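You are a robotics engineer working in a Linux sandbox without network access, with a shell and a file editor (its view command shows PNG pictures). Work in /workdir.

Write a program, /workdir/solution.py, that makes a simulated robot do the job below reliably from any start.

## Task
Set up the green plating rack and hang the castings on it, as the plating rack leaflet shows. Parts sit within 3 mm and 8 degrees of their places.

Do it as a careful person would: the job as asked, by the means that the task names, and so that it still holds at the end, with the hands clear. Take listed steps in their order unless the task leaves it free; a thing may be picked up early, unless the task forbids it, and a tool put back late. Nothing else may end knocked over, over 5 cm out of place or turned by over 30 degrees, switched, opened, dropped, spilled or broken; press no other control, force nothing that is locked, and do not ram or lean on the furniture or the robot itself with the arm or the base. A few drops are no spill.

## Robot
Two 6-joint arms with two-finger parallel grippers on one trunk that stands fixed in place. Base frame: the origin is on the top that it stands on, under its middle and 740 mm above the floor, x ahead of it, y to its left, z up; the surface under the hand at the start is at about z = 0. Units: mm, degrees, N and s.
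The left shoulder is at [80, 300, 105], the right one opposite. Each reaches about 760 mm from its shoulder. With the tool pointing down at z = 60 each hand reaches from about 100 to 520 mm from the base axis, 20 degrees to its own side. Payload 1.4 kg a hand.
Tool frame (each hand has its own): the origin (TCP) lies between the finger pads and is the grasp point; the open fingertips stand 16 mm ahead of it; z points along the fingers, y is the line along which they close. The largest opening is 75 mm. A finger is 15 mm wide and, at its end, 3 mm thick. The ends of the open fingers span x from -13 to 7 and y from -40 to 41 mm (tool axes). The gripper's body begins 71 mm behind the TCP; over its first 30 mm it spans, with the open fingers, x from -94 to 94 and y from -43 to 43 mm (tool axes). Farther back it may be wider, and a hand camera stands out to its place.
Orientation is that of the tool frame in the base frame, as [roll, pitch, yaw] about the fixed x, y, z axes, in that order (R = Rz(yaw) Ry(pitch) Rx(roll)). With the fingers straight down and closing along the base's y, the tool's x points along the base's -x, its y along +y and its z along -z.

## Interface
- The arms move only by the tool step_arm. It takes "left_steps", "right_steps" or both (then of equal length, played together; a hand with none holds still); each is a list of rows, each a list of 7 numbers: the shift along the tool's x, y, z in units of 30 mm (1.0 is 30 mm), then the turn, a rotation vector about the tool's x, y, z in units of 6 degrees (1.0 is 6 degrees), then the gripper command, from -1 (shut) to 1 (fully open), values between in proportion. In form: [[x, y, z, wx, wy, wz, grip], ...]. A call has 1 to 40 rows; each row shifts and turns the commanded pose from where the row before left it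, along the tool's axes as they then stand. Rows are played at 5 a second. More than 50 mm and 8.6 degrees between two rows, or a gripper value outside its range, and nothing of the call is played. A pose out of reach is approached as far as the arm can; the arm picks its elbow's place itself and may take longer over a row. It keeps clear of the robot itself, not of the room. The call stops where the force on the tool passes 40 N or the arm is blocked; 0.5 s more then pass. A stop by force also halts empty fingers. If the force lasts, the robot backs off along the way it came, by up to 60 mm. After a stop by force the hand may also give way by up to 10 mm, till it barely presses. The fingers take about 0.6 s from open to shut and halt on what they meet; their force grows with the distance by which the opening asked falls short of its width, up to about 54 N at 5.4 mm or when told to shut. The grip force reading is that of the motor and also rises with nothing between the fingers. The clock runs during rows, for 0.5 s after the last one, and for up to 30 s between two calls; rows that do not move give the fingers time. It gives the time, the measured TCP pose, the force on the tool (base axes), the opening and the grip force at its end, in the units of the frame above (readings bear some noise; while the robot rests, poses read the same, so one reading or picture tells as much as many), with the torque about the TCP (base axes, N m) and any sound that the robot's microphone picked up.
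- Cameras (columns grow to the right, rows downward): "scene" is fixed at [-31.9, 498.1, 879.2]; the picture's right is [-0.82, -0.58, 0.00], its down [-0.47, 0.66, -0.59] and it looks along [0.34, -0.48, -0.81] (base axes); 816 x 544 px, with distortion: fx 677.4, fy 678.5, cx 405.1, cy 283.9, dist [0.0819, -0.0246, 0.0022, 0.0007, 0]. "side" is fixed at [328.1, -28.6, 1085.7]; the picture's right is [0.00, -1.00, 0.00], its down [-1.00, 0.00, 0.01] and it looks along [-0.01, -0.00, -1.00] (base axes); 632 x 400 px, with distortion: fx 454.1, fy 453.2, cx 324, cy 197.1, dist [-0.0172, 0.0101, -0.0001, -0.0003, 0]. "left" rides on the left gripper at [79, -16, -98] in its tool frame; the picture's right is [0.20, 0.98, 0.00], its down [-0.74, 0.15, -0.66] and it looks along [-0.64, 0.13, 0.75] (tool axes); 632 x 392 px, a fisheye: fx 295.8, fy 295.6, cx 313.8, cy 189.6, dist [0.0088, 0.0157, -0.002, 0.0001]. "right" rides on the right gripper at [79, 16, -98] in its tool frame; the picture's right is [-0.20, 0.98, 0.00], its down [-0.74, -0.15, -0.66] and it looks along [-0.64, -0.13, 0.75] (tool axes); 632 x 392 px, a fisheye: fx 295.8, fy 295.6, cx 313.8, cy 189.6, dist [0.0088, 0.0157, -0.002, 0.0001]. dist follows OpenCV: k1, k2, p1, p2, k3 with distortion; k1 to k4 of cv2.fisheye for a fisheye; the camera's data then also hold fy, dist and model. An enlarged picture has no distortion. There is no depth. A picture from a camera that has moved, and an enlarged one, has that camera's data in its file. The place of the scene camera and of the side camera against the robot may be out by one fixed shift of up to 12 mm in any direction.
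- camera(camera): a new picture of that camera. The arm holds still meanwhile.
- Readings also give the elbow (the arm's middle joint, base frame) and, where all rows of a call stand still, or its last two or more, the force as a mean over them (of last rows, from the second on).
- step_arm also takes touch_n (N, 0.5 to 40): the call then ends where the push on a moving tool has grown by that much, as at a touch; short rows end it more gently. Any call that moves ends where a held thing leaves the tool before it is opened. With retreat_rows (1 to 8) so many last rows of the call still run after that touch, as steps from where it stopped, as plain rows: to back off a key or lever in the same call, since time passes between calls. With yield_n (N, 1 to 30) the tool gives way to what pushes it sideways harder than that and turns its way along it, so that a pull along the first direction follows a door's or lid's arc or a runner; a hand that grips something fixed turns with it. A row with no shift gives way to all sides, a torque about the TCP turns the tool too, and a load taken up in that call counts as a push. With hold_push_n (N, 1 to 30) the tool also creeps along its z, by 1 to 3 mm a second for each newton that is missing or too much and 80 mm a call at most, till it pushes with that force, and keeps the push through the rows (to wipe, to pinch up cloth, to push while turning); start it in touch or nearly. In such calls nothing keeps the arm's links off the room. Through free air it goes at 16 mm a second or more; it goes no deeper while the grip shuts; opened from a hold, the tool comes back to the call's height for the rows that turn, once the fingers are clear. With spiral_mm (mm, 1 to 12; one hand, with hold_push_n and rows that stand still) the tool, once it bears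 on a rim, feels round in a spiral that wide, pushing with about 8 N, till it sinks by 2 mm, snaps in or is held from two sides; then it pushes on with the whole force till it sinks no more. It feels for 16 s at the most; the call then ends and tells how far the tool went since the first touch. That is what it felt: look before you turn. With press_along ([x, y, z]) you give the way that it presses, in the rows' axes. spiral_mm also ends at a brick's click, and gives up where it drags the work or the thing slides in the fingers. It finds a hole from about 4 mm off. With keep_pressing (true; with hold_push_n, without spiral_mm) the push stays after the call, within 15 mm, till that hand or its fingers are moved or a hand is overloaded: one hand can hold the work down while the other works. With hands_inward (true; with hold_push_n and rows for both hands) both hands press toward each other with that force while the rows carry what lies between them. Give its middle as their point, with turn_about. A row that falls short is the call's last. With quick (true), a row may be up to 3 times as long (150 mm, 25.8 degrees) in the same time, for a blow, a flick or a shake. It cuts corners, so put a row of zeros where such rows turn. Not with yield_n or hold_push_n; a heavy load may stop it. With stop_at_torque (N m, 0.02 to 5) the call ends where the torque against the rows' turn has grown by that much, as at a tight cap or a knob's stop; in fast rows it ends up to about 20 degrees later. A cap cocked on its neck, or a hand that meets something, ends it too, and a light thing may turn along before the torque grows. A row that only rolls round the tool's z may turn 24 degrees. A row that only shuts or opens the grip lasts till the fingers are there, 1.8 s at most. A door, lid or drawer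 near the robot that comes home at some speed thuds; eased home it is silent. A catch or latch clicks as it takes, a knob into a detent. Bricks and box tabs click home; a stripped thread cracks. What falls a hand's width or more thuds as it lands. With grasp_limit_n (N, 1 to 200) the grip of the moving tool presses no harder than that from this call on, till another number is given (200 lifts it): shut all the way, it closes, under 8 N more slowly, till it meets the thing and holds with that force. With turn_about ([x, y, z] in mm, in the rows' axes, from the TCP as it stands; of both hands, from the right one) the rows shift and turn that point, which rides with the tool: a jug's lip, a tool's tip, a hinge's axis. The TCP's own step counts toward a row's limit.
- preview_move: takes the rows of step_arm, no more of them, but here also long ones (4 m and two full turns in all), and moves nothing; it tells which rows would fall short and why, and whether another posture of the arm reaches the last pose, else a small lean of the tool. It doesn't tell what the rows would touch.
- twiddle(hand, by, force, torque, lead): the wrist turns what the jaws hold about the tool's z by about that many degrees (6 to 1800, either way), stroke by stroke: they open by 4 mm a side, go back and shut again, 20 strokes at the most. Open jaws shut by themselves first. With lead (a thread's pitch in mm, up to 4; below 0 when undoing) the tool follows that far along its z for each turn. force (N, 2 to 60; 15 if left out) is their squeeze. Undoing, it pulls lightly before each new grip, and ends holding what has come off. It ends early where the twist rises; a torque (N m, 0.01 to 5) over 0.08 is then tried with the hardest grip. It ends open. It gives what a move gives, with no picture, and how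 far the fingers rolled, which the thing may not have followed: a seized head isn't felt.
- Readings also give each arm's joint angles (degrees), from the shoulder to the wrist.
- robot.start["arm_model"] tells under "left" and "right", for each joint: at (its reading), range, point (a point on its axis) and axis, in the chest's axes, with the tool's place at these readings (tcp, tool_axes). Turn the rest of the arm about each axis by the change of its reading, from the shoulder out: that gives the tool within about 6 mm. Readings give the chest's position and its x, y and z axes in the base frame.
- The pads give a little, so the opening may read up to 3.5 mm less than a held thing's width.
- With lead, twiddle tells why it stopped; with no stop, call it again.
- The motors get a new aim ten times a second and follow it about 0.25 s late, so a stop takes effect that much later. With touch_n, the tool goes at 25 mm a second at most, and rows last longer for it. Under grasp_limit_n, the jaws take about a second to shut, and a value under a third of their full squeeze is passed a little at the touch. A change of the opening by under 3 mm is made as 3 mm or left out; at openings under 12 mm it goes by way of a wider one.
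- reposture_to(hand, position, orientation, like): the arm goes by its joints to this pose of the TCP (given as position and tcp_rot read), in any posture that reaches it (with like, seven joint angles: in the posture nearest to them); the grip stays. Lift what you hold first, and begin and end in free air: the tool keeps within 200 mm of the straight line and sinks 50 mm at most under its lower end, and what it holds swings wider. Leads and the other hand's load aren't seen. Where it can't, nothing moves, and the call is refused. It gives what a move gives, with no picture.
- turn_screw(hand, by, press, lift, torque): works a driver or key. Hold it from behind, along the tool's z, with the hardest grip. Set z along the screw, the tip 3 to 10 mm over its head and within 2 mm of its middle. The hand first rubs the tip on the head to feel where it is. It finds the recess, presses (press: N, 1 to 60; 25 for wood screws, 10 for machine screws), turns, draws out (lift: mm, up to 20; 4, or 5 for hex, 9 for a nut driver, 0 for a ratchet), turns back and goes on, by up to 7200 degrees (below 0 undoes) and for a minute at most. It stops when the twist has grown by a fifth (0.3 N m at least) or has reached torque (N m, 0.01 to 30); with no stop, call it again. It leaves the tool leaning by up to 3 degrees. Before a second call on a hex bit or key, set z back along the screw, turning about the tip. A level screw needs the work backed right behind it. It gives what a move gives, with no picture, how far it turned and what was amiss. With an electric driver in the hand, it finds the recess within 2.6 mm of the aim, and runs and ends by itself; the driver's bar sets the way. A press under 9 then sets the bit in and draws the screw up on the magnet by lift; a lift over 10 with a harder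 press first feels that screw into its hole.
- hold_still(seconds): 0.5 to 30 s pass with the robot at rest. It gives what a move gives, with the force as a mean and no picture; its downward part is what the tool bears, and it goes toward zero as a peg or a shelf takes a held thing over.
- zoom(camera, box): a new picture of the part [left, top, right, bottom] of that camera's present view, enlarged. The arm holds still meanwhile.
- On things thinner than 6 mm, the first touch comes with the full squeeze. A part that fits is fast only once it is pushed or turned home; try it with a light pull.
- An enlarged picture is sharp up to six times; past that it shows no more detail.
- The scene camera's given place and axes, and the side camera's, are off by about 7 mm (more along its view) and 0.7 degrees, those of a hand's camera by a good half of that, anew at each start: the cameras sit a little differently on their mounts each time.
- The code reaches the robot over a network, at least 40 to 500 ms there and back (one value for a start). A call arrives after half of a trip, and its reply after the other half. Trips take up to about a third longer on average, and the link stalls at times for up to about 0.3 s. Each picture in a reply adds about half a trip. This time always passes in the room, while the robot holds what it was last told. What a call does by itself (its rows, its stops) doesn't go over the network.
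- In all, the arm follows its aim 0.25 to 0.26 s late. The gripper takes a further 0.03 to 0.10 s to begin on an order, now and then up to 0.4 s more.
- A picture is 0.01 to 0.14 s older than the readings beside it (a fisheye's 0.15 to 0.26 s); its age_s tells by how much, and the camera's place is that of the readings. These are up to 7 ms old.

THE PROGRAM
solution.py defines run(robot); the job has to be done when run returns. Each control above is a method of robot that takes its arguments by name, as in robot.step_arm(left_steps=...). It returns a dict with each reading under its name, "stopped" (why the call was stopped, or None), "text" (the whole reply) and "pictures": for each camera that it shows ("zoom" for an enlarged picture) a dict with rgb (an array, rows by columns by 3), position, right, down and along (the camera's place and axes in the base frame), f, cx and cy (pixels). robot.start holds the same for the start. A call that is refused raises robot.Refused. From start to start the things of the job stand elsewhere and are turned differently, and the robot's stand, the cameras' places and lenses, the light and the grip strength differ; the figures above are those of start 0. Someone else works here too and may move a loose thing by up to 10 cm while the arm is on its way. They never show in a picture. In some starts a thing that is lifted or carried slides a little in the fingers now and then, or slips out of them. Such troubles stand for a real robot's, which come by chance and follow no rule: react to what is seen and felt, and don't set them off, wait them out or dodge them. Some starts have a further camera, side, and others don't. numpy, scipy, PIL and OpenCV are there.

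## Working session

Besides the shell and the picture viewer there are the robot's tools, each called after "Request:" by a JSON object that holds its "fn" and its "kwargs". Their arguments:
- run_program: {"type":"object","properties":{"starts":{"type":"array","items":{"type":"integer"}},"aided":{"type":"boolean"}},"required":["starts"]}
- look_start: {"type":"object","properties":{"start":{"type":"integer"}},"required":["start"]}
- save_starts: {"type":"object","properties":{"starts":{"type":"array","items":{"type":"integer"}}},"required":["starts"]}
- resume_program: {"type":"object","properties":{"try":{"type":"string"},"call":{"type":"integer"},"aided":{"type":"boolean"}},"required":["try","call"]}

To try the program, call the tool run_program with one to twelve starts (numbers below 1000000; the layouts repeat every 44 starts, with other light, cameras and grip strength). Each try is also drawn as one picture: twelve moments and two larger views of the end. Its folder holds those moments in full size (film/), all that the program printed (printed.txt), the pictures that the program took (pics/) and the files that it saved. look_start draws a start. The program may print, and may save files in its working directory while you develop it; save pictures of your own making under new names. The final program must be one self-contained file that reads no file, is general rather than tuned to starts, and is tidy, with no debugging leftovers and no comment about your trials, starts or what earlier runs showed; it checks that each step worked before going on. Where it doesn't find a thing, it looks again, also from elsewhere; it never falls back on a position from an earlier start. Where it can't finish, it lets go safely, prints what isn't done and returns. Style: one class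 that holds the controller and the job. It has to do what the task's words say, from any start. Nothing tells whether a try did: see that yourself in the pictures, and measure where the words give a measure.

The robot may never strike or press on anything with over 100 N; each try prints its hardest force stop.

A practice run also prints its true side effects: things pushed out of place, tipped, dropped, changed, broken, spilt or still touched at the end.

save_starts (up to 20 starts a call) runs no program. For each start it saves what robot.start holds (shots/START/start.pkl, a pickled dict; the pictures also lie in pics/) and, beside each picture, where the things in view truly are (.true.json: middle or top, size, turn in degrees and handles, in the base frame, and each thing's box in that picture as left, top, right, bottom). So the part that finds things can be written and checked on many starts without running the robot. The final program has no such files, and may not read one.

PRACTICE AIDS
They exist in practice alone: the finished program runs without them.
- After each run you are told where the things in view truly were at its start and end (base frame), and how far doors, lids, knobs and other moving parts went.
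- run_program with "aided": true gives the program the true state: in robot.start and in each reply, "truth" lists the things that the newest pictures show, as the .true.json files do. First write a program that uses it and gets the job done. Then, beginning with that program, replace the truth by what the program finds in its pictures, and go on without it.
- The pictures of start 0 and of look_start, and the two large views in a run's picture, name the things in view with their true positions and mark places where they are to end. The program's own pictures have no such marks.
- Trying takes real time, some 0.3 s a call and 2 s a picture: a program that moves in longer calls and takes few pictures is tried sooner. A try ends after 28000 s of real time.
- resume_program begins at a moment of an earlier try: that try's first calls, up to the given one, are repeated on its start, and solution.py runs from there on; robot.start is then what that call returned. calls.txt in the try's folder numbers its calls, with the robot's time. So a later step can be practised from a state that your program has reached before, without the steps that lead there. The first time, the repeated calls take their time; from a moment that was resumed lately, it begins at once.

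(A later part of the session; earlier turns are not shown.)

View /workdir/m.png

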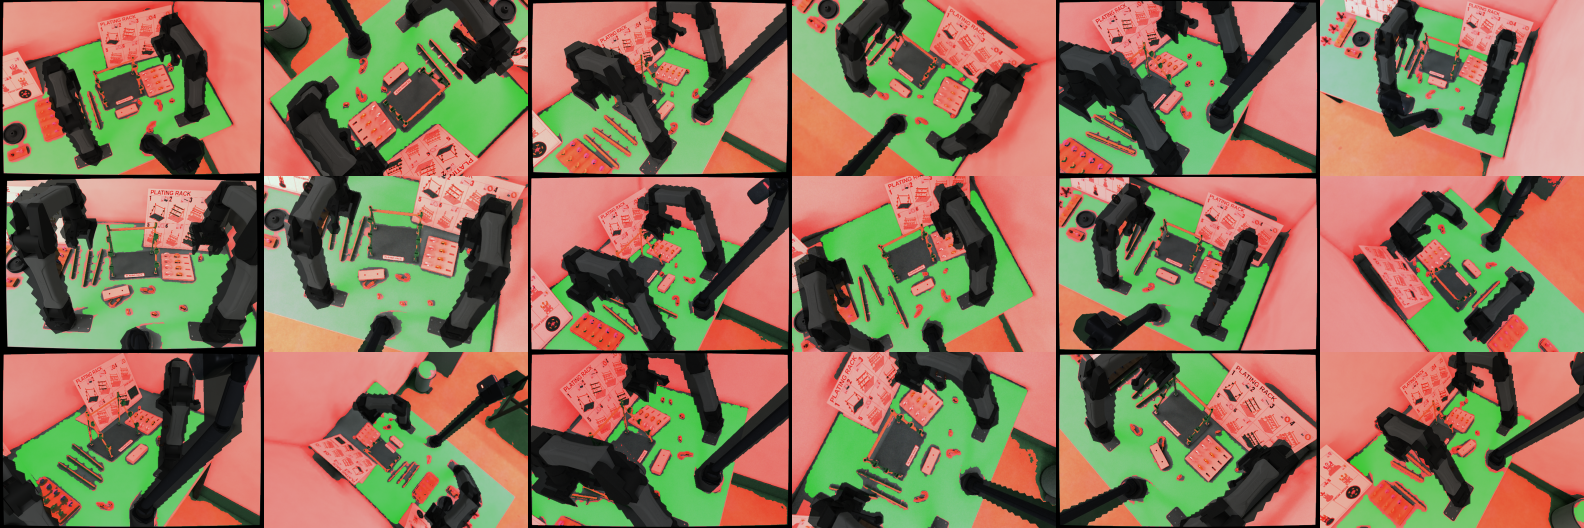

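```bash
cd /workdir && cat > e1.py <<'E'
from ed import *
rep("    return bare, ~bare & ((light > -.1) | (colour > .1) & (light > -.35))","    return bare, ~bare & ((light > -.1) | (colour > .1) & (light > -.35)), calm & (colour > .1)")
rep('''"""The pixels that show the bare table, and those that show something light or coloured on it."""''','''"""The pixels that show the bare table, something light or coloured on it, and plain surfaces of another colour."""''')
rep("wide.bare, wide.taken = ","wide.bare, wide.taken, wide.plain = ")
span("    def map_walls(self):","    def map_clutter",'''    def seen_cells(self, masks):
        return np.any([sample(np.uint8(mask), project(view, MAP_CELLS)) > 0 for view, mask in zip(self.overviews, masks)], 0)

    def map_walls(self):
        """Takes a wall to stand wherever the bare table is seen to end at a wide, plain surface."""
        bare = ndimage.binary_opening(self.seen_cells(view.bare for view in self.overviews), np.ones((5, 5)))
        plain = ndimage.binary_opening(self.seen_cells(view.plain for view in self.overviews), np.ones((13, 13)))
        sides = ConvexHull(np.vstack([HOME_GROUND, MAP_CELLS[bare][:, :2]])).equations
        beyond = MAP_CELLS[..., :2] @ sides[:, :2].T + sides[:, 2]
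        strips = np.where(abs(beyond.max(-1) - 90) < 80, beyond.argmax(-1), -1)
        self.walls = sides[[plain[strips == k].sum() > .15 * (strips == k).sum() for k in range(len(sides))]]

''')
span("        bare = self.map_walls()","        clutter = cv2.morphologyEx((taken",'''        self.map_walls()
        for view in self.overviews:
            paint(view, [CORNERS * [88, 128, 5]], self.rack.pose, view.known)
            for thing in self.things:
                view.known |= grown(paint(view, SHAPES[thing.kind].hulls, thing.pose), 4)
        bare = self.seen_cells(view.bare for view in self.overviews)
        taken = self.seen_cells(view.taken & (view.known == 0) for view in self.overviews)
''')
rep("sides.min(1))","sides.min(1, initial=1e3))")
E
python3 e1.py; sed -i 's/v.bare,v.taken=/v.bare,v.taken,v.plain=/; s/min((-(w\[0\]\*x+w\[2\])\/w\[1\]\*sg for w in W if w\[1\]\*sg>1e-6))/min([999]+[-(w[0]*x+w[2])\/w[1]*sg for w in W if w[1]*sg>1e-6])/' x.py; python3 x.py
```

```text
0:460 466 999 999/488 474 999 999 ; 1:457 466 999 999/476 476 999 999 ; 2:481 454 999 999/488 454 999 999 ; 3:452 452 999 999/452 452 999 999 ; 4:400 400 999 999/420 407 999 999 ; 5:413 439 999 999/413 439 999 999 ; 6:450 468 999 999/450 468 999 999 ; 7:432 432 999 999/452 454 999 999 ; 8:432 432 999 999/440 433 999 999 ; 9:409 431 999 999/411 431 999 999 ; 10:438 487 999 999/481 487 999 999 ; 11:574 597 999 999/575 597 999 999 ; 12:548 545 999 999/548 545 999 999 ; 13:476 476 999 999/496 496 999 999 ; 14:428 428 999 999/440 432 999 999 ; 15:456 467 999 999/456 467 999 999 ; 16:492 492 999 999/492 492 999 999 ; 17:999 999 999 999/468 508 999 999 ; 18:575 574 999 999/580 580 999 999 ; 19:405 430 999 999/444 435 999 999 ; 20:435 433 999 999/448 437 999 999 ; 21:491 481 999 999/491 481 999 999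 ; 22:504 504 999 999/504 504 999 999 ; 23:999 999 999 999/999 999 999 999 ; 24:528 525 999 999/528 525 999 999 ; 25:436 433 999 999/436 433 999 999 ; 26:999 999 999 999/504 500 999 999 ; 27:488 498 999 999/495 499 999 999 ; 28:999 999 999 999/428 425 999 999 ; 29:488 488 999 999/488 488 999 999 ; 30:452 452 999 999/452 452 999 999 ; 31:484 484 999 999/492 486 999 999
```

```bash
cd /workdir && cat > e1.py <<'E'
from ed import *
rep("""            if r.get('truth'): D.truth""","""            if r.get('truth'): D.tc=D.calls;D.truth""")
rep("'left joints','right joints','every row'))]","'left joints','right joints','every row','stops so far'))]")
rep("""    def set_grip(s,arm,o): super().set_grip(arm,o);L('  grip',o,arm.opening)
    def held_miss(s,arm,p): m=super().held_miss(arm,p);L('  held_miss',m.round(1),'F',D.last[arm.name+'_force']);return m
""","""    def set_grip(s,arm,o): super().set_grip(arm,o);L('  grip',o,arm.opening,truly(D.seat) if o and s.busy and D.near else '')
    def held_miss(s,arm,p): m=super().held_miss(arm,p);L('  held_miss',m.round(1),'F',D.last[arm.name+'_force'],truly(D.seat));D.near=1;return m
    def sight_at_rack(s,arm,t):
        r=super().sight_at_rack(arm,t)
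        if arm.held: L('  seen',r,(inv(D.seat.pose)@inv(s.rack.pose)@t.pose)[:3,3].round(1),truly(D.seat))
        return r
    def sight_part(s,arm,t,*a):
        r=super().sight_part(arm,t,*a);c=[x['centre']+[x['yaw'],x.get('tilt',0)] for x in getattr(D,'truth',[]) if x['name'].endswith(t.kind)]
        if c: L('  is',min(c,key=lambda x:norm(x[:3]-t.pose[:3,3])))
        return r
    def work_on(s,seat):
        D.seat=seat;D.near=0;super().work_on(seat)
    def recover(s):
        D.bad=getattr(D,'bad',0)+1
        if D.bad>MAXBAD or sum(len(a.bumps) for a in s.arms)>2: raise KeyError('enough')
        super().recover()
""")
rep("    except Exception: L(traceback.format_exc());print(traceback.format_exc()[-250:])\n    finally: L('TIME',D.tm);j.dump()",
"    except Exception: L(traceback.format_exc());print(traceback.format_exc()[-90:])\n    finally: L('TIME',D.tm);j.dump();sys.stdout.write(' '.join(f'{s.kind[0]}{\"%.1f/%.0f\"%j.seat_miss(s) if s.thing else \"-\"}' for s in j.seats))")
rep("def L(*a): print(f'[{D.calls} {D.t:.0f}s/{time.time()-T0:.0f}]',*a,file=LOG,flush=True)","_print=print\ndef L(*a): _print(f'[{D.calls} {D.t:.0f}s/{time.time()-T0:.0f}]',*a,file=LOG,flush=True)\ndef print(*a): L('PRINT',*a)")
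rep("print(traceback.format_exc()[-90:])","_print(traceback.format_exc()[-90:])")
rep("    def fill(self, seat):\n        for _ in range(6):","    def fill(self, seat):\n        for _ in range(ATTEMPTS):")
rep("BACK_OFF = 28.\n","BACK_OFF = 28.\nATTEMPTS = 7\n")
E
python3 e1.py; cat > t.py <<'E'
NOSIDE=False;MAXBAD=6;ATTEMPTS=3
def main(j):
    j.run()
E
cat > sm.sh <<'E'
#!/bin/bash
./lg.sh $1 | grep -E "MISS|PRINT|text|take_out|Error|via \(|MOVED" | sed -E 's/ F \[.*//; s/MISS //; s/PRINT //; s/ hoop//; s/grasp.*via/via/; s/ degrees//; s/the arm would meet//; s/ yaw .*TRUE/ T/' | grep -v "a row fell short" | cut -c1-${2:-110} | awk '{printf "%s ; ",$0}' | cut -c1-${3:-2500}; echo
E
./mk.sh
```

```text
1878 solution.py
```

Request:
{"fn": "run_program", "kwargs": {"starts": [0,2,3,4,5,7], "aided": true}}

```text
start 0: the program ran to its end; ended at 651 s after 337 calls; force stops 0; side effects: none; picture: runs/021_start0/film.png
truly, at the start (base frame, mm): plating rack frame middle [393.0, 29.0, 108.0], turned -92.0 degrees; pronged bar middle [368.0, 214.0, 9.0], turned -4.0 degrees; pronged bar middle [418.0, 280.0, 9.0], turned 1.0 degrees; pronged bar middle [398.0, 354.0, 9.0], turned -5.0 degrees; cast ring middle [273.0, -87.0, 12.0], turned 178.0 degrees; cast ring middle [163.0, 4.0, 12.0], turned -35.0 degrees; cast ring middle [355.0, -337.0, 12.0], turned 143.0 degrees; cast ring middle [269.0, 26.0, 12.0], turned 91.0 degrees; cast medium hoop middle [329.0, -228.0, 20.0], turned -83.0 degrees; cast medium hoop middle [368.0, -223.0, 20.0], turned -83.0 degrees; cast medium hoop middle [408.0, -218.0, 20.0], turned -83.0 degrees; cast medium hoop middle [448.0, -213.0, 20.0], turned -83.0 degrees; cast large hoop middle [322.0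, -172.0, 23.0], turned -83.0 degrees; cast large hoop middle [361.0, -167.0, 23.0], turned -83.0 degrees; cast large hoop middle [401.0, -162.0, 23.0], turned -83.0 degrees; cast large hoop middle [441.0, -157.0, 23.0], turned -83.0 degrees
truly, at the end (base frame, mm): plating rack frame middle [393.0, 29.0, 108.0], turned -92.0 degrees; pronged bar middle [322.0, 33.0, 71.0], turned -92.0 degrees; pronged bar middle [367.0, 31.0, 121.0], turned -92.0 degrees; pronged bar middle [398.0, 354.0, 9.0], turned -5.0 degrees; cast ring middle [273.0, -87.0, 12.0], turned 178.0 degrees; cast ring middle [163.0, 4.0, 12.0], turned -35.0 degrees; cast ring middle [355.0, -337.0, 12.0], turned 143.0 degrees; cast ring middle [269.0, 26.0, 12.0], turned 91.0 degrees; cast medium hoop middle [370.0, 109.0, 102.0], turned -89.0 degrees; cast medium hoop middle [367.0, 57.0, 101.0], turned -92.0 degrees; cast medium hoop middle [365.0, 5.0, 102.0], turned -95.0 degrees; cast medium hoop middle [364.0, -47.0, 102.0], turned -95.0 degrees; cast large hoop middle [279.0, 225.0, 18.0], turned -34.0 degrees; cast large hoop middle [361.0, -167.0, 23.0], turned -83.0 degrees; cast large hoop middle [401.0, -162.0, 23.0], turned -83.0 degrees; cast large hoop middle [441.0, -157.0, 23.0], turned -83.0 degrees
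                                              ^^^^^^^^^^^^^^^^^^^^^^^^
KeyError: 'enough'

b0.5/1 b0.4/1 b- r- r- r- r- m1.9/2 m1.4/0 m1.7/2 m2.2/3 l- l- l- l- h- h-

start 2: the program ran to its end; ended at 791 s after 328 calls; force stops 0; side effects: none; picture: runs/021_start2/film.png
truly, at the start (base frame, mm): plating rack frame middle [364.0, 27.0, 108.0], turned -90.0 degrees; pronged bar middle [302.0, 200.0, 9.0], turned -2.0 degrees; pronged bar middle [324.0, 263.0, 9.0], turned -1.0 degrees; pronged bar middle [392.0, 356.0, 9.0], turned -14.0 degrees; cast ring middle [244.0, -49.0, 12.0], turned -162.0 degrees; cast ring middle [182.0, -226.0, 12.0], turned 60.0 degrees; cast ring middle [369.0, -308.0, 12.0], turned 91.0 degrees; cast ring middle [399.0, -319.0, 12.0], turned -92.0 degrees; cast medium hoop middle [275.0, -197.0, 20.0], turned -92.0 degrees; cast medium hoop middle [315.0, -198.0, 20.0], turned -92.0 degrees; cast medium hoop middle [355.0, -199.0, 20.0], turned -92.0 degrees; cast medium hoop middle [395.0, -200.0, 20.0], turned -92.0 degrees; cast large hoop middle [277.0, -141.0, 23.0], turned -92.0 degrees; cast large hoop middle [317.0, -142.0, 23.0], turned -92.0 degrees; cast large hoop middle [356.0, -143.0, 23.0], turned -92.0 degrees; cast large hoop middle [396.0, -144.0, 23.0], turned -92.0 degrees
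truly, at the end (base frame, mm): plating rack frame middle [364.0, 27.0, 108.0], turned -90.0 degrees; pronged bar middle [293.0, 28.0, 71.0], turned -90.0 degrees; pronged bar middle [383.0, 28.0, 171.0], turned -90.0 degrees; pronged bar middle [338.0, 28.0, 121.0], turned -90.0 degrees; cast ring middle [244.0, -49.0, 12.0], turned -163.0 degrees; cast ring middle [182.0, -226.0, 12.0], turned 60.0 degrees; cast ring middle [383.0, 106.0, 155.0], turned 89.0 degrees; cast ring middle [383.0, 54.0, 155.0], turned -88.0 degrees; cast medium hoop middle [275.0, -197.0, 20.0], turned -92.0 degrees; cast medium hoop middle [315.0, -198.0, 20.0], turned -92.0 degrees; cast medium hoop middle [355.0, -199.0, 20.0], turned -92.0 degrees; cast medium hoop middle [395.0, -200.0, 20.0], turned -92.0 degrees; cast large hoop middle [277.0, -141.0, 23.0], turned -92.0 degrees; cast large hoop middle [317.0, -142.0, 23.0], turned -92.0 degrees; cast large hoop middle [356.0, -143.0, 23.0], turned -92.0 degrees; cast large hoop middle [396.0, -144.0, 23.0], turned -92.0 degrees
                                              ^^^^^^^^^^^^^^^^^^^^^^^^
KeyError: 'enough'

b0.7/1 b0.6/2 b0.5/2 r1.4/3 r1.4/2 r- r- m- m- m- m- l- l- l- l- h- h-

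start 3: the program ran to its end; ended at 458 s after 231 calls; force stops 0; side effects: rack medium hoop is still touched; picture: runs/021_start3/film.png
truly, at the start (base frame, mm): plating rack frame middle [330.0, 107.0, 108.0], turned -91.0 degrees; pronged bar middle [233.0, 267.0, 9.0], turned 1.0 degrees; pronged bar middle [328.0, 318.0, 9.0], turned 0.0 degrees; pronged bar middle [363.0, 376.0, 9.0], turned 7.0 degrees; cast ring middle [347.0, -239.0, 12.0], turned -121.0 degrees; cast ring middle [418.0, -107.0, 12.0], turned -85.0 degrees; cast ring middle [106.0, -70.0, 12.0], turned -178.0 degrees; cast ring middle [108.0, 48.0, 12.0], turned -13.0 degrees; cast medium hoop middle [246.0, -121.0, 20.0], turned -93.0 degrees; cast medium hoop middle [286.0, -123.0, 20.0], turned -93.0 degrees; cast medium hoop middle [326.0, -125.0, 20.0], turned -93.0 degrees; cast medium hoop middle [366.0, -127.0, 20.0], turned -93.0 degrees; cast large hoop middle [249.0, -65.0, 23.0], turned -93.0 degrees; cast large hoop middle [289.0, -67.0, 23.0], turned -93.0 degrees; cast large hoop middle [329.0, -69.0, 23.0], turned -93.0 degrees; cast large hoop middle [369.0, -71.0, 23.0], turned -93.0 degrees
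truly, at the end (base frame, mm): plating rack frame middle [328.0, 108.0, 108.0], turned -90.0 degrees; pronged bar middle [233.0, 267.0, 9.0], turned 1.0 degrees; pronged bar middle [302.0, 107.0, 121.0], turned -90.0 degrees; pronged bar middle [257.0, 108.0, 71.0], turned -90.0 degrees; cast ring middle [347.0, -239.0, 12.0], turned -121.0 degrees; cast ring middle [418.0, -107.0, 12.0], turned -85.0 degrees; cast ring middle [106.0, -70.0, 12.0], turned -178.0 degrees; cast ring middle [108.0, 48.0, 12.0], turned -13.0 degrees; cast medium hoop middle [299.0, 187.0, 20.0], turned -92.0 degrees; cast medium hoop middle [265.0, 188.0, 111.0], turned -91.0 degrees; cast medium hoop middle [325.0, -125.0, 20.0], turned -93.0 degrees; cast medium hoop middle [365.0, -127.0, 20.0], turned -93.0 degrees; cast large hoop middle [248.0, -65.0, 23.0], turned -93.0 degrees; cast large hoop middle [288.0, -67.0, 23.0], turned -93.0 degrees; cast large hoop middle [328.0, -69.0, 23.0], turned -93.0 degrees; cast large hoop middle [368.0, -71.0, 23.0], turned -93.0 degrees
                                              ^^^^^^^^^^^^^^^^^^^^^^^^
KeyError: 'enough'

b1.3/2 b0.9/1 b- r- r- r- r- m- m- m- m- l- l- l- l- h- h-

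start 4: the program ran to its end; ended at 455 s after 388 calls; force stops 0; side effects: none; picture: runs/021_start4/film.png
truly, at the start (base frame, mm): plating rack frame middle [329.0, 105.0, 108.0], turned -91.0 degrees; pronged bar middle [286.0, 298.0, 9.0], turned -6.0 degrees; pronged bar middle [280.0, 427.0, 9.0], turned -4.0 degrees; pronged bar middle [277.0, 367.0, 9.0], turned 1.0 degrees; cast ring middle [430.0, -181.0, 12.0], turned 131.0 degrees; cast ring middle [206.0, -34.0, 12.0], turned -60.0 degrees; cast ring middle [230.0, -253.0, 12.0], turned 158.0 degrees; cast ring middle [425.0, -46.0, 12.0], turned 8.0 degrees; cast medium hoop middle [255.0, -191.0, 20.0], turned -83.0 degrees; cast medium hoop middle [295.0, -186.0, 20.0], turned -83.0 degrees; cast medium hoop middle [335.0, -180.0, 20.0], turned -83.0 degrees; cast medium hoop middle [374.0, -175.0, 20.0], turned -83.0 degrees; cast large hoop middle [248.0, -135.0, 23.0], turned -83.0 degrees; cast large hoop middle [288.0, -130.0, 23.0], turned -83.0 degrees; cast large hoop middle [327.0, -125.0, 23.0], turned -83.0 degrees; cast large hoop middle [367.0, -120.0, 23.0], turned -83.0 degrees
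truly, at the end (base frame, mm): plating rack frame middle [329.0, 104.0, 108.0], turned -91.0 degrees; pronged bar middle [286.0, 298.0, 9.0], turned -6.0 degrees; pronged bar middle [298.0, 320.0, 17.0], turned -78.0 degrees; pronged bar middle [277.0, 367.0, 9.0], turned 1.0 degrees; cast ring middle [430.0, -181.0, 12.0], turned 131.0 degrees; cast ring middle [206.0, -34.0, 12.0], turned -60.0 degrees; cast ring middle [230.0, -253.0, 12.0], turned 158.0 degrees; cast ring middle [425.0, -46.0, 12.0], turned 8.0 degrees; cast medium hoop middle [255.0, -191.0, 20.0], turned -83.0 degrees; cast medium hoop middle [295.0, -186.0, 20.0], turned -83.0 degrees; cast medium hoop middle [335.0, -180.0, 20.0], turned -83.0 degrees; cast medium hoop middle [374.0, -175.0, 20.0], turned -83.0 degrees; cast large hoop middle [248.0, -135.0, 23.0], turned -83.0 degrees; cast large hoop middle [288.0, -130.0, 23.0], turned -83.0 degrees; cast large hoop middle [327.0, -125.0, 23.0], turned -83.0 degrees; cast large hoop middle [367.0, -120.0, 23.0], turned -83.0 degrees
                                              ^^^^^^^^^^^^^^^^^^^^^^^^
KeyError: 'enough'

b- b- b- r- r- r- r- m- m- m- m- l- l- l- l- h- h-

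start 5: the program ran to its end; ended at 753 s after 387 calls; force stops 1, the hardest at 40 N; side effects: rack large hoop is still touched; picture: runs/021_start5/film.png
truly, at the start (base frame, mm): plating rack frame middle [367.0, 85.0, 108.0], turned -92.0 degrees; pronged bar middle [393.0, 256.0, 9.0], turned -175.0 degrees; pronged bar middle [263.0, 324.0, 9.0], turned 2.0 degrees; pronged bar middle [450.0, 404.0, 9.0], turned 174.0 degrees; cast ring middle [239.0, -228.0, 12.0], turned -157.0 degrees; cast ring middle [461.0, -271.0, 12.0], turned 84.0 degrees; cast ring middle [429.0, -308.0, 12.0], turned -90.0 degrees; cast ring middle [291.0, -256.0, 12.0], turned -158.0 degrees; cast medium hoop middle [301.0, -145.0, 20.0], turned -91.0 degrees; cast medium hoop middle [341.0, -146.0, 20.0], turned -91.0 degrees; cast medium hoop middle [381.0, -147.0, 20.0], turned -91.0 degrees; cast medium hoop middle [421.0, -148.0, 20.0], turned -91.0 degrees; cast large hoop middle [302.0, -89.0, 23.0], turned -91.0 degrees; cast large hoop middle [342.0, -90.0, 23.0], turned -91.0 degrees; cast large hoop middle [382.0, -91.0, 23.0], turned -91.0 degrees; cast large hoop middle [422.0, -92.0, 23.0], turned -91.0 degrees
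truly, at the end (base frame, mm): plating rack frame middle [368.0, 85.0, 108.0], turned -92.0 degrees; pronged bar middle [393.0, 256.0, 9.0], turned -175.0 degrees; pronged bar middle [406.0, 343.0, 9.0], turned -2.0 degrees; pronged bar middle [297.0, 88.0, 71.0], turned -92.0 degrees; cast ring middle [239.0, -228.0, 12.0], turned -157.0 degrees; cast ring middle [461.0, -271.0, 12.0], turned 84.0 degrees; cast ring middle [429.0, -308.0, 12.0], turned -90.0 degrees; cast ring middle [291.0, -256.0, 12.0], turned -158.0 degrees; cast medium hoop middle [299.0, -142.0, 20.0], turned -93.0 degrees; cast medium hoop middle [339.0, -145.0, 20.0], turned -92.0 degrees; cast medium hoop middle [379.0, -146.0, 20.0], turned -93.0 degrees; cast medium hoop middle [419.0, -148.0, 20.0], turned -93.0 degrees; cast large hoop middle [277.0, 172.0, 74.0], turned -97.0 degrees; cast large hoop middle [342.0, -89.0, 23.0], turned -93.0 degrees; cast large hoop middle [382.0, -90.0, 23.0], turned -93.0 degrees; cast large hoop middle [422.0, -92.0, 23.0], turned -93.0 degrees
                                              ^^^^^^^^^^^^^^^^^^^^^^^^
KeyError: 'enough'

b1.3/1 b- b- r- r- r- r- m- m- m- m- l9.2/9 l- l- l- h- h-

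start 7: the program ran to its end; ended at 1022 s after 460 calls; force stops 0; side effects: rack large hoop is still touched; picture: runs/021_start7/film.png
truly, at the start (base frame, mm): plating rack frame middle [388.0, 83.0, 108.0], turned -93.0 degrees; pronged bar middle [363.0, 256.0, 9.0], turned 177.0 degrees; pronged bar middle [397.0, 323.0, 9.0], turned -1.0 degrees; pronged bar middle [363.0, 392.0, 9.0], turned -2.0 degrees; cast ring middle [134.0, -219.0, 12.0], turned -46.0 degrees; cast ring middle [286.0, -270.0, 12.0], turned 13.0 degrees; cast ring middle [145.0, -38.0, 12.0], turned 160.0 degrees; cast ring middle [470.0, -165.0, 12.0], turned -96.0 degrees; cast medium hoop middle [303.0, -151.0, 20.0], turned -88.0 degrees; cast medium hoop middle [343.0, -149.0, 20.0], turned -88.0 degrees; cast medium hoop middle [383.0, -148.0, 20.0], turned -88.0 degrees; cast medium hoop middle [423.0, -146.0, 20.0], turned -88.0 degrees; cast large hoop middle [301.0, -95.0, 23.0], turned -88.0 degrees; cast large hoop middle [341.0, -93.0, 23.0], turned -88.0 degrees; cast large hoop middle [381.0, -92.0, 23.0], turned -88.0 degrees; cast large hoop middle [421.0, -90.0, 23.0], turned -88.0 degrees
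truly, at the end (base frame, mm): plating rack frame middle [388.0, 82.0, 108.0], turned -93.0 degrees; pronged bar middle [363.0, 256.0, 9.0], turned 177.0 degrees; pronged bar middle [317.0, 87.0, 71.0], turned -93.0 degrees; pronged bar middle [362.0, 83.0, 121.0], turned -93.0 degrees; cast ring middle [134.0, -219.0, 12.0], turned -46.0 degrees; cast ring middle [286.0, -270.0, 12.0], turned 13.0 degrees; cast ring middle [145.0, -38.0, 12.0], turned 160.0 degrees; cast ring middle [470.0, -165.0, 12.0], turned -96.0 degrees; cast medium hoop middle [365.0, 161.0, 101.0], turned -90.0 degrees; cast medium hoop middle [363.0, 109.0, 102.0], turned -92.0 degrees; cast medium hoop middle [359.0, 57.0, 101.0], turned -92.0 degrees; cast medium hoop middle [361.0, 5.0, 102.0], turned 95.0 degrees; cast large hoop middle [323.0, 165.0, 49.0], turned -84.0 degrees; cast large hoop middle [275.0, 117.0, 61.0], turned -92.0 degrees; cast large hoop middle [381.0, -92.0, 23.0], turned -88.0 degrees; cast large hoop middle [421.0, -90.0, 23.0], turned -88.0 degrees
                                              ^^^^^^^^^^^^^^^^^^^^^^^^
KeyError: 'enough'

b0.7/0 b0.7/1 b- r- r- r- r- m1.1/0 m1.7/1 m1.7/2 m- l1.8/6 l- l- l- h- h-
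```

```bash
cd /workdir
for s in 0 2 3 4 5 7; do echo "== $s"; ./sm.sh 21.$s 100 1300; done
```

```text
== 0
[83] bar [.3 -.3 -.4] [.5 .7] T [-.2 1.5 -.1 0 .] ; [108] bar [0 -.2 -.3] [.4 1.2] T [-.2 1.1 -.1 0 .] ; [110] the bar is not where it was ; [133] the bar is not where it was ; [156] the bar is not where it was ; [199] medium [1.6 .9 .6] [1.9 1.9] T [1.6 1.1 .4 2 26.] ; [219] medium [1.1 .8 .] [1.4 .4] T [1.4 1.1 .4 -1 1.] ; [242] medium [1.6 .6 .2] [1.7 2.4] T [1.3 1 .4 -3 1.] ; [262] medium [2.1 .7 .2] [2.2 3.1] T [2.1 1 .4 -2 22.] ; [283] the large does not go into its seat ; [293] the large is not where it was ; [316] the large is not where it was ; [337] the large is not where it was ;  if D.bad>MAXBAD or sum(len(a.bumps) for a in s.arms)>2: raise KeyError('enough') ; KeyError: 'enough' ; 

== 2
[85] bar [.4 0 -.5] [.7 1.3] T [-.1 1 -.1 0 .] ; [111] bar [.4 -.4 -.1] [.6 1.8] T [-.1 1 -.1 0 .] ; [111] -> left [335 276 9.] via (array([305., 275., 9.]), 120) 11.6 ; [154] bar [-.3 -.1 .4] [.5 2.2] T [-.1 1 -.1 0 .] ; [157] the ring is not where it was ; [175] the ring is not where it was ; [213] ring [-.1 1.1 .9] [1.4 3.1] T [2.4 1 .1 -1 10.] ; [220] the fingers missed the ring ; [255] ring [.4 .9 1.] [1.4 2.2] T [2.4 1 .1 2 10.] ; [262] the fingers missed the ring ; [285] the fingers missed the ring ; [308] the fingers missed the ring ; [328] the fingers missed the ring ;  if D.bad>MAXBAD or sum(len(a.bumps) for a in s.arms)>2: raise KeyError('enough') ; KeyError: 'enough' ; 

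== 3
[85] bar [0 1.3 -.3] [1.3 1.6] T [-.1 .8 -.1 0 .] ; [113] bar [0 .9 -.3] [.9 1.1] T [-.1 .5 -.1 0 .] ; [130] no bar can be taken ; [144] no bar can be taken ; [158] no bar can be taken ; [179] !! RACK MOVED [331.0, 107.0, 108.0] -91.0 0 ; [183] the medium has not stayed in its seat ; [222] medium [3.3 -.4 .6] [3.4 2.4] T [3 -.4 .4 -1 24.] ; [222] take_out medium ; [230] !! RACK MOVED [328.0, 108.0, 108.0] -90.0 0 ; [231] the medium does not go into its seat ; [231] no room to set the medium down ; [231] no room to set the medium down ; [231] no room to set the medium down ; [231] no room to set the medium down ; [231] the medium does not go into its seat ; [231] no room to set the medium down ; [231] no room to set the medium down ; [231] no room to set the medium down ; [231] no room to set the medium down ; [231] the medium does not go into its seat ;  if D.bad>MAXBAD or sum(len(a.bumps) for a in s.arms)>2: raise KeyError('enough') ; KeyError: 'enough' ; 

== 4
[73] the bar is not where it was ; [114] text ['stopped in row 10 (left hand): the held thing left the tool'] ; [114] the left arm stopped: stopped in row 10 (left hand): the held thing left the tool ; [153] the bar is not where it was ; [199] !! RACK MOVED [329.0, 104.0, 108.0] -91.0 0 ; [204] text ['stopped in row 11 (left hand): the held thing left the tool'] ; [204] the left arm stopped: stopped in row 11 (left hand): the held thing left the tool ; [267] no bar can be taken ; [330] no bar can be taken ; [388] no bar can be taken ;  if D.bad>MAXBAD or sum(len(a.bumps) for a in s.arms)>2: raise KeyError('enough') ; KeyError: 'enough' ; 

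== 5
[64] -> left [445 403 9.] via (array([170., -85., 9.]), -60) 5.6 ; [110] bar [-.2 -1.3 .3] [1.3 .7] T [-.1 -1.5 -.1 0 .] ; [110] -> left [261 339 9.] via (array([260., 365., 9.]), 60) 18.5 ; [141] the left hand does not see the rack where it was ; [152] the bar is not where it was ; [204] bar [.6 -4.2 -.7] [4.3 2.3] T [-1.1 1.6 -.1 0 .] ; [204] take_out bar ; [287] the bar does not go into its seat ; [296] the bar is not where it was ; [327] the fingers missed the large ; [376] large [3 -1 1.] [3.3 1.5] T [3.7 -1.4 .5 1 9.] ; [376] take_out large ; [385] !! RACK MOVED [368.0, 85.0, 108.0] -92.0 0 ; [385] text ['stopped in row 1 (left hand): the force on the tool passed its limit at 40 N'] ; [385] !! take_out the left arm stopped: stopped in row 1 (left hand): the force on the tool passed i ; [385] the left arm stopped: stopped in row 1 (left hand): the force on the tool passed its limit at  ; [387] no clear way for the left arm ;  if D.bad>MAXBAD or sum(len(a.bumps) for a in s.arms)>2: raise KeyError('enough') ; KeyError: 'enough' ; 

== 7
[80] bar [.2 .6 -.2] [.7 .5] T [-.2 .3 -.1 0 .] ; [104] the bar does not go into its seat ; [135] bar [-.1 -.7 .] [.7 1.5] T [-.2 .6 -.1 0 .] ; [135] -> left [373 246 8.] via (array([260., 230., 9.]), -30) 10.9 ; [137] the bar is not where it was ; [165] -> left [373 246 8.] via (array([260., 230., 9.]), -60) 12.3 ; [167] the bar is not where it was ; [195] -> left [373 246 8.] via (array([260., 230., 9.]), -60) 12.8 ; [197] the bar is not where it was ; [247] medium [.7 .7 .5] [1.1 .1] T [1.2 .7 .4 0 18.] ; [268] medium [1.6 .6 -.2] [1.7 1.1] T [2 .7 -.6 0 4.] ; [289] medium [1.6 .6 -.1] [1.7 2.4] T [1.7 .6 -.6 0 3.] ; [312] medium [2.7 .4 .1] [2.8 3.] T [2.4 .5 .4 2 6.] ; [312] take_out medium ; [318] !! RACK MOVED [388.0, 82.0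, 108.0] -93.0 0 ; [318] !! take_out the fingers missed the medium ; [318] the fingers missed the medium ; [390] no medium can be taken ; [419] large [-1.1 .8 1.8] [2.3 7.1] T [1.1 2.3 .5 10 16.] ; [419] take_out large ; [440] large [1.5 .4 .8] [1.8 5.6] T [4.1 1.5 .5 10 21.] ; [460] the large does not go into its seat ;  if D.bad>MAXBAD or sum(len(a.bumps) for a in s.arms)>2: raise KeyError('enough') ; KeyError: 'enough' ; 
```

```bash
cd /workdir && cat > x.py <<'E'
from v import *
ims=[]
for r,n in(('21.0',3),('21.2',2),('21.4',2),('21.5',2),('21.7',1)):
    D=load(r);F=[f for f in D['fits'] if f['who']=='sight_part' and f['score']<GOOD_SCORE[SHAPES[f['kind']].colour]]
    print(r,[(f['kind'][0],round(f['score'],2),f['v']) for f in F])
    sel=F[::max(1,len(F)//n)][:n]
    ims+=[over(getview(D,f['v']),[(SHAPES[f['kind']],f['pose'])],320,crop=False,hidden=cv2.imdecode(f['hidden'],0),txt=f"{r} v{f['v']} {f['score']:.2f}") for f in sel]
show(ims,5)
E
python3 x.py
```

```text
21.0 [('b', np.float64(0.54), 56), ('b', np.float64(0.54), 73), ('b', np.float64(0.55), 90), ('l', np.float64(0.32), 138), ('l', np.float64(0.2), 155), ('l', np.float64(0.2), 170)]
21.2 [('b', np.float64(0.47), 38), ('b', np.float64(0.49), 58), ('r', np.float64(0.24), 70), ('r', np.float64(0.18), 81), ('r', np.float64(0.32), 100), ('r', np.float64(0.53), 118), ('r', np.float64(0.28), 148)]
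21.4 [('b', np.float64(0.48), 50), ('b', np.float64(0.53), 80), ('b', np.float64(0.46), 110), ('b', np.float64(0.52), 141)]
21.5 [('b', np.float64(0.52), 44), ('b', np.float64(0.52), 57), ('b', np.float64(0.53), 60), ('b', np.float64(0.55), 63), ('b', np.float64(0.5), 81), ('b', np.float64(0.49), 118)]
21.7 [('b', np.float64(0.53), 61), ('b', np.float64(0.51), 85), ('b', np.float64(0.5), 109)]
```

View /workdir/m.png

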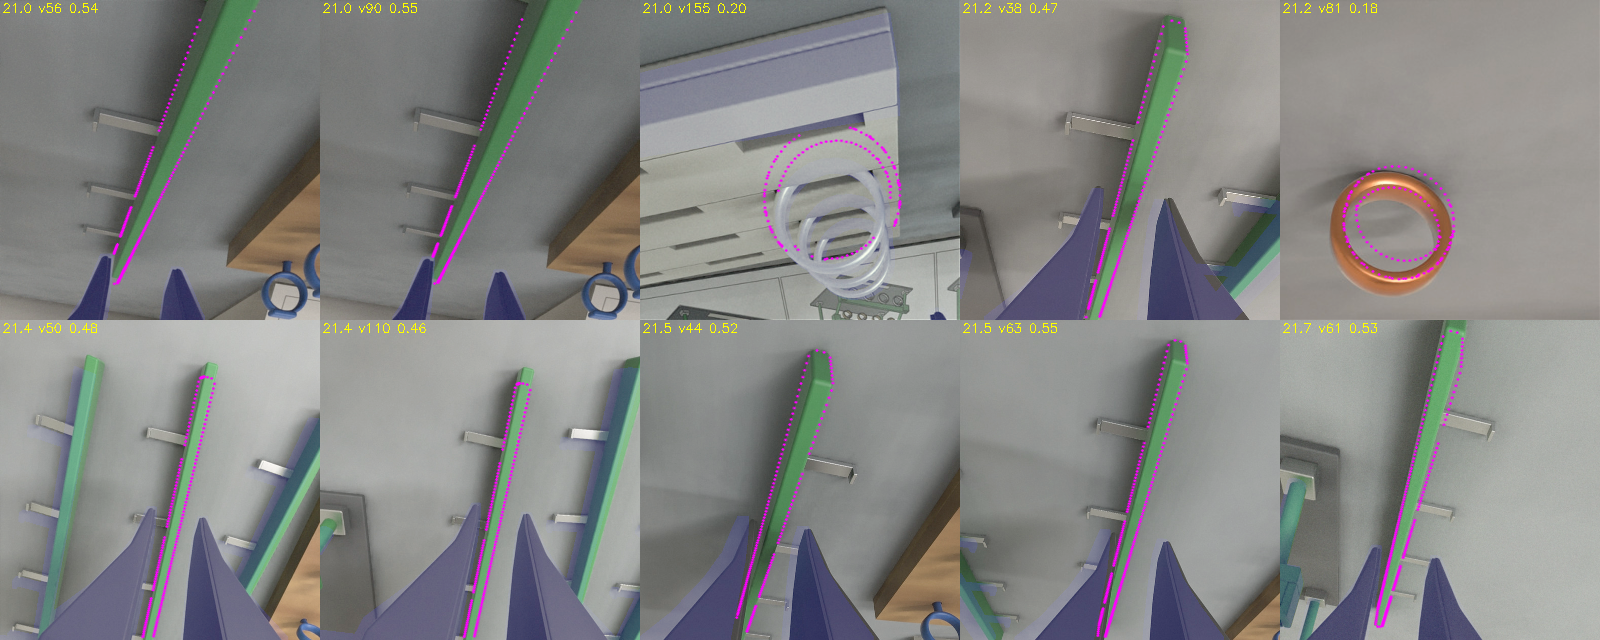

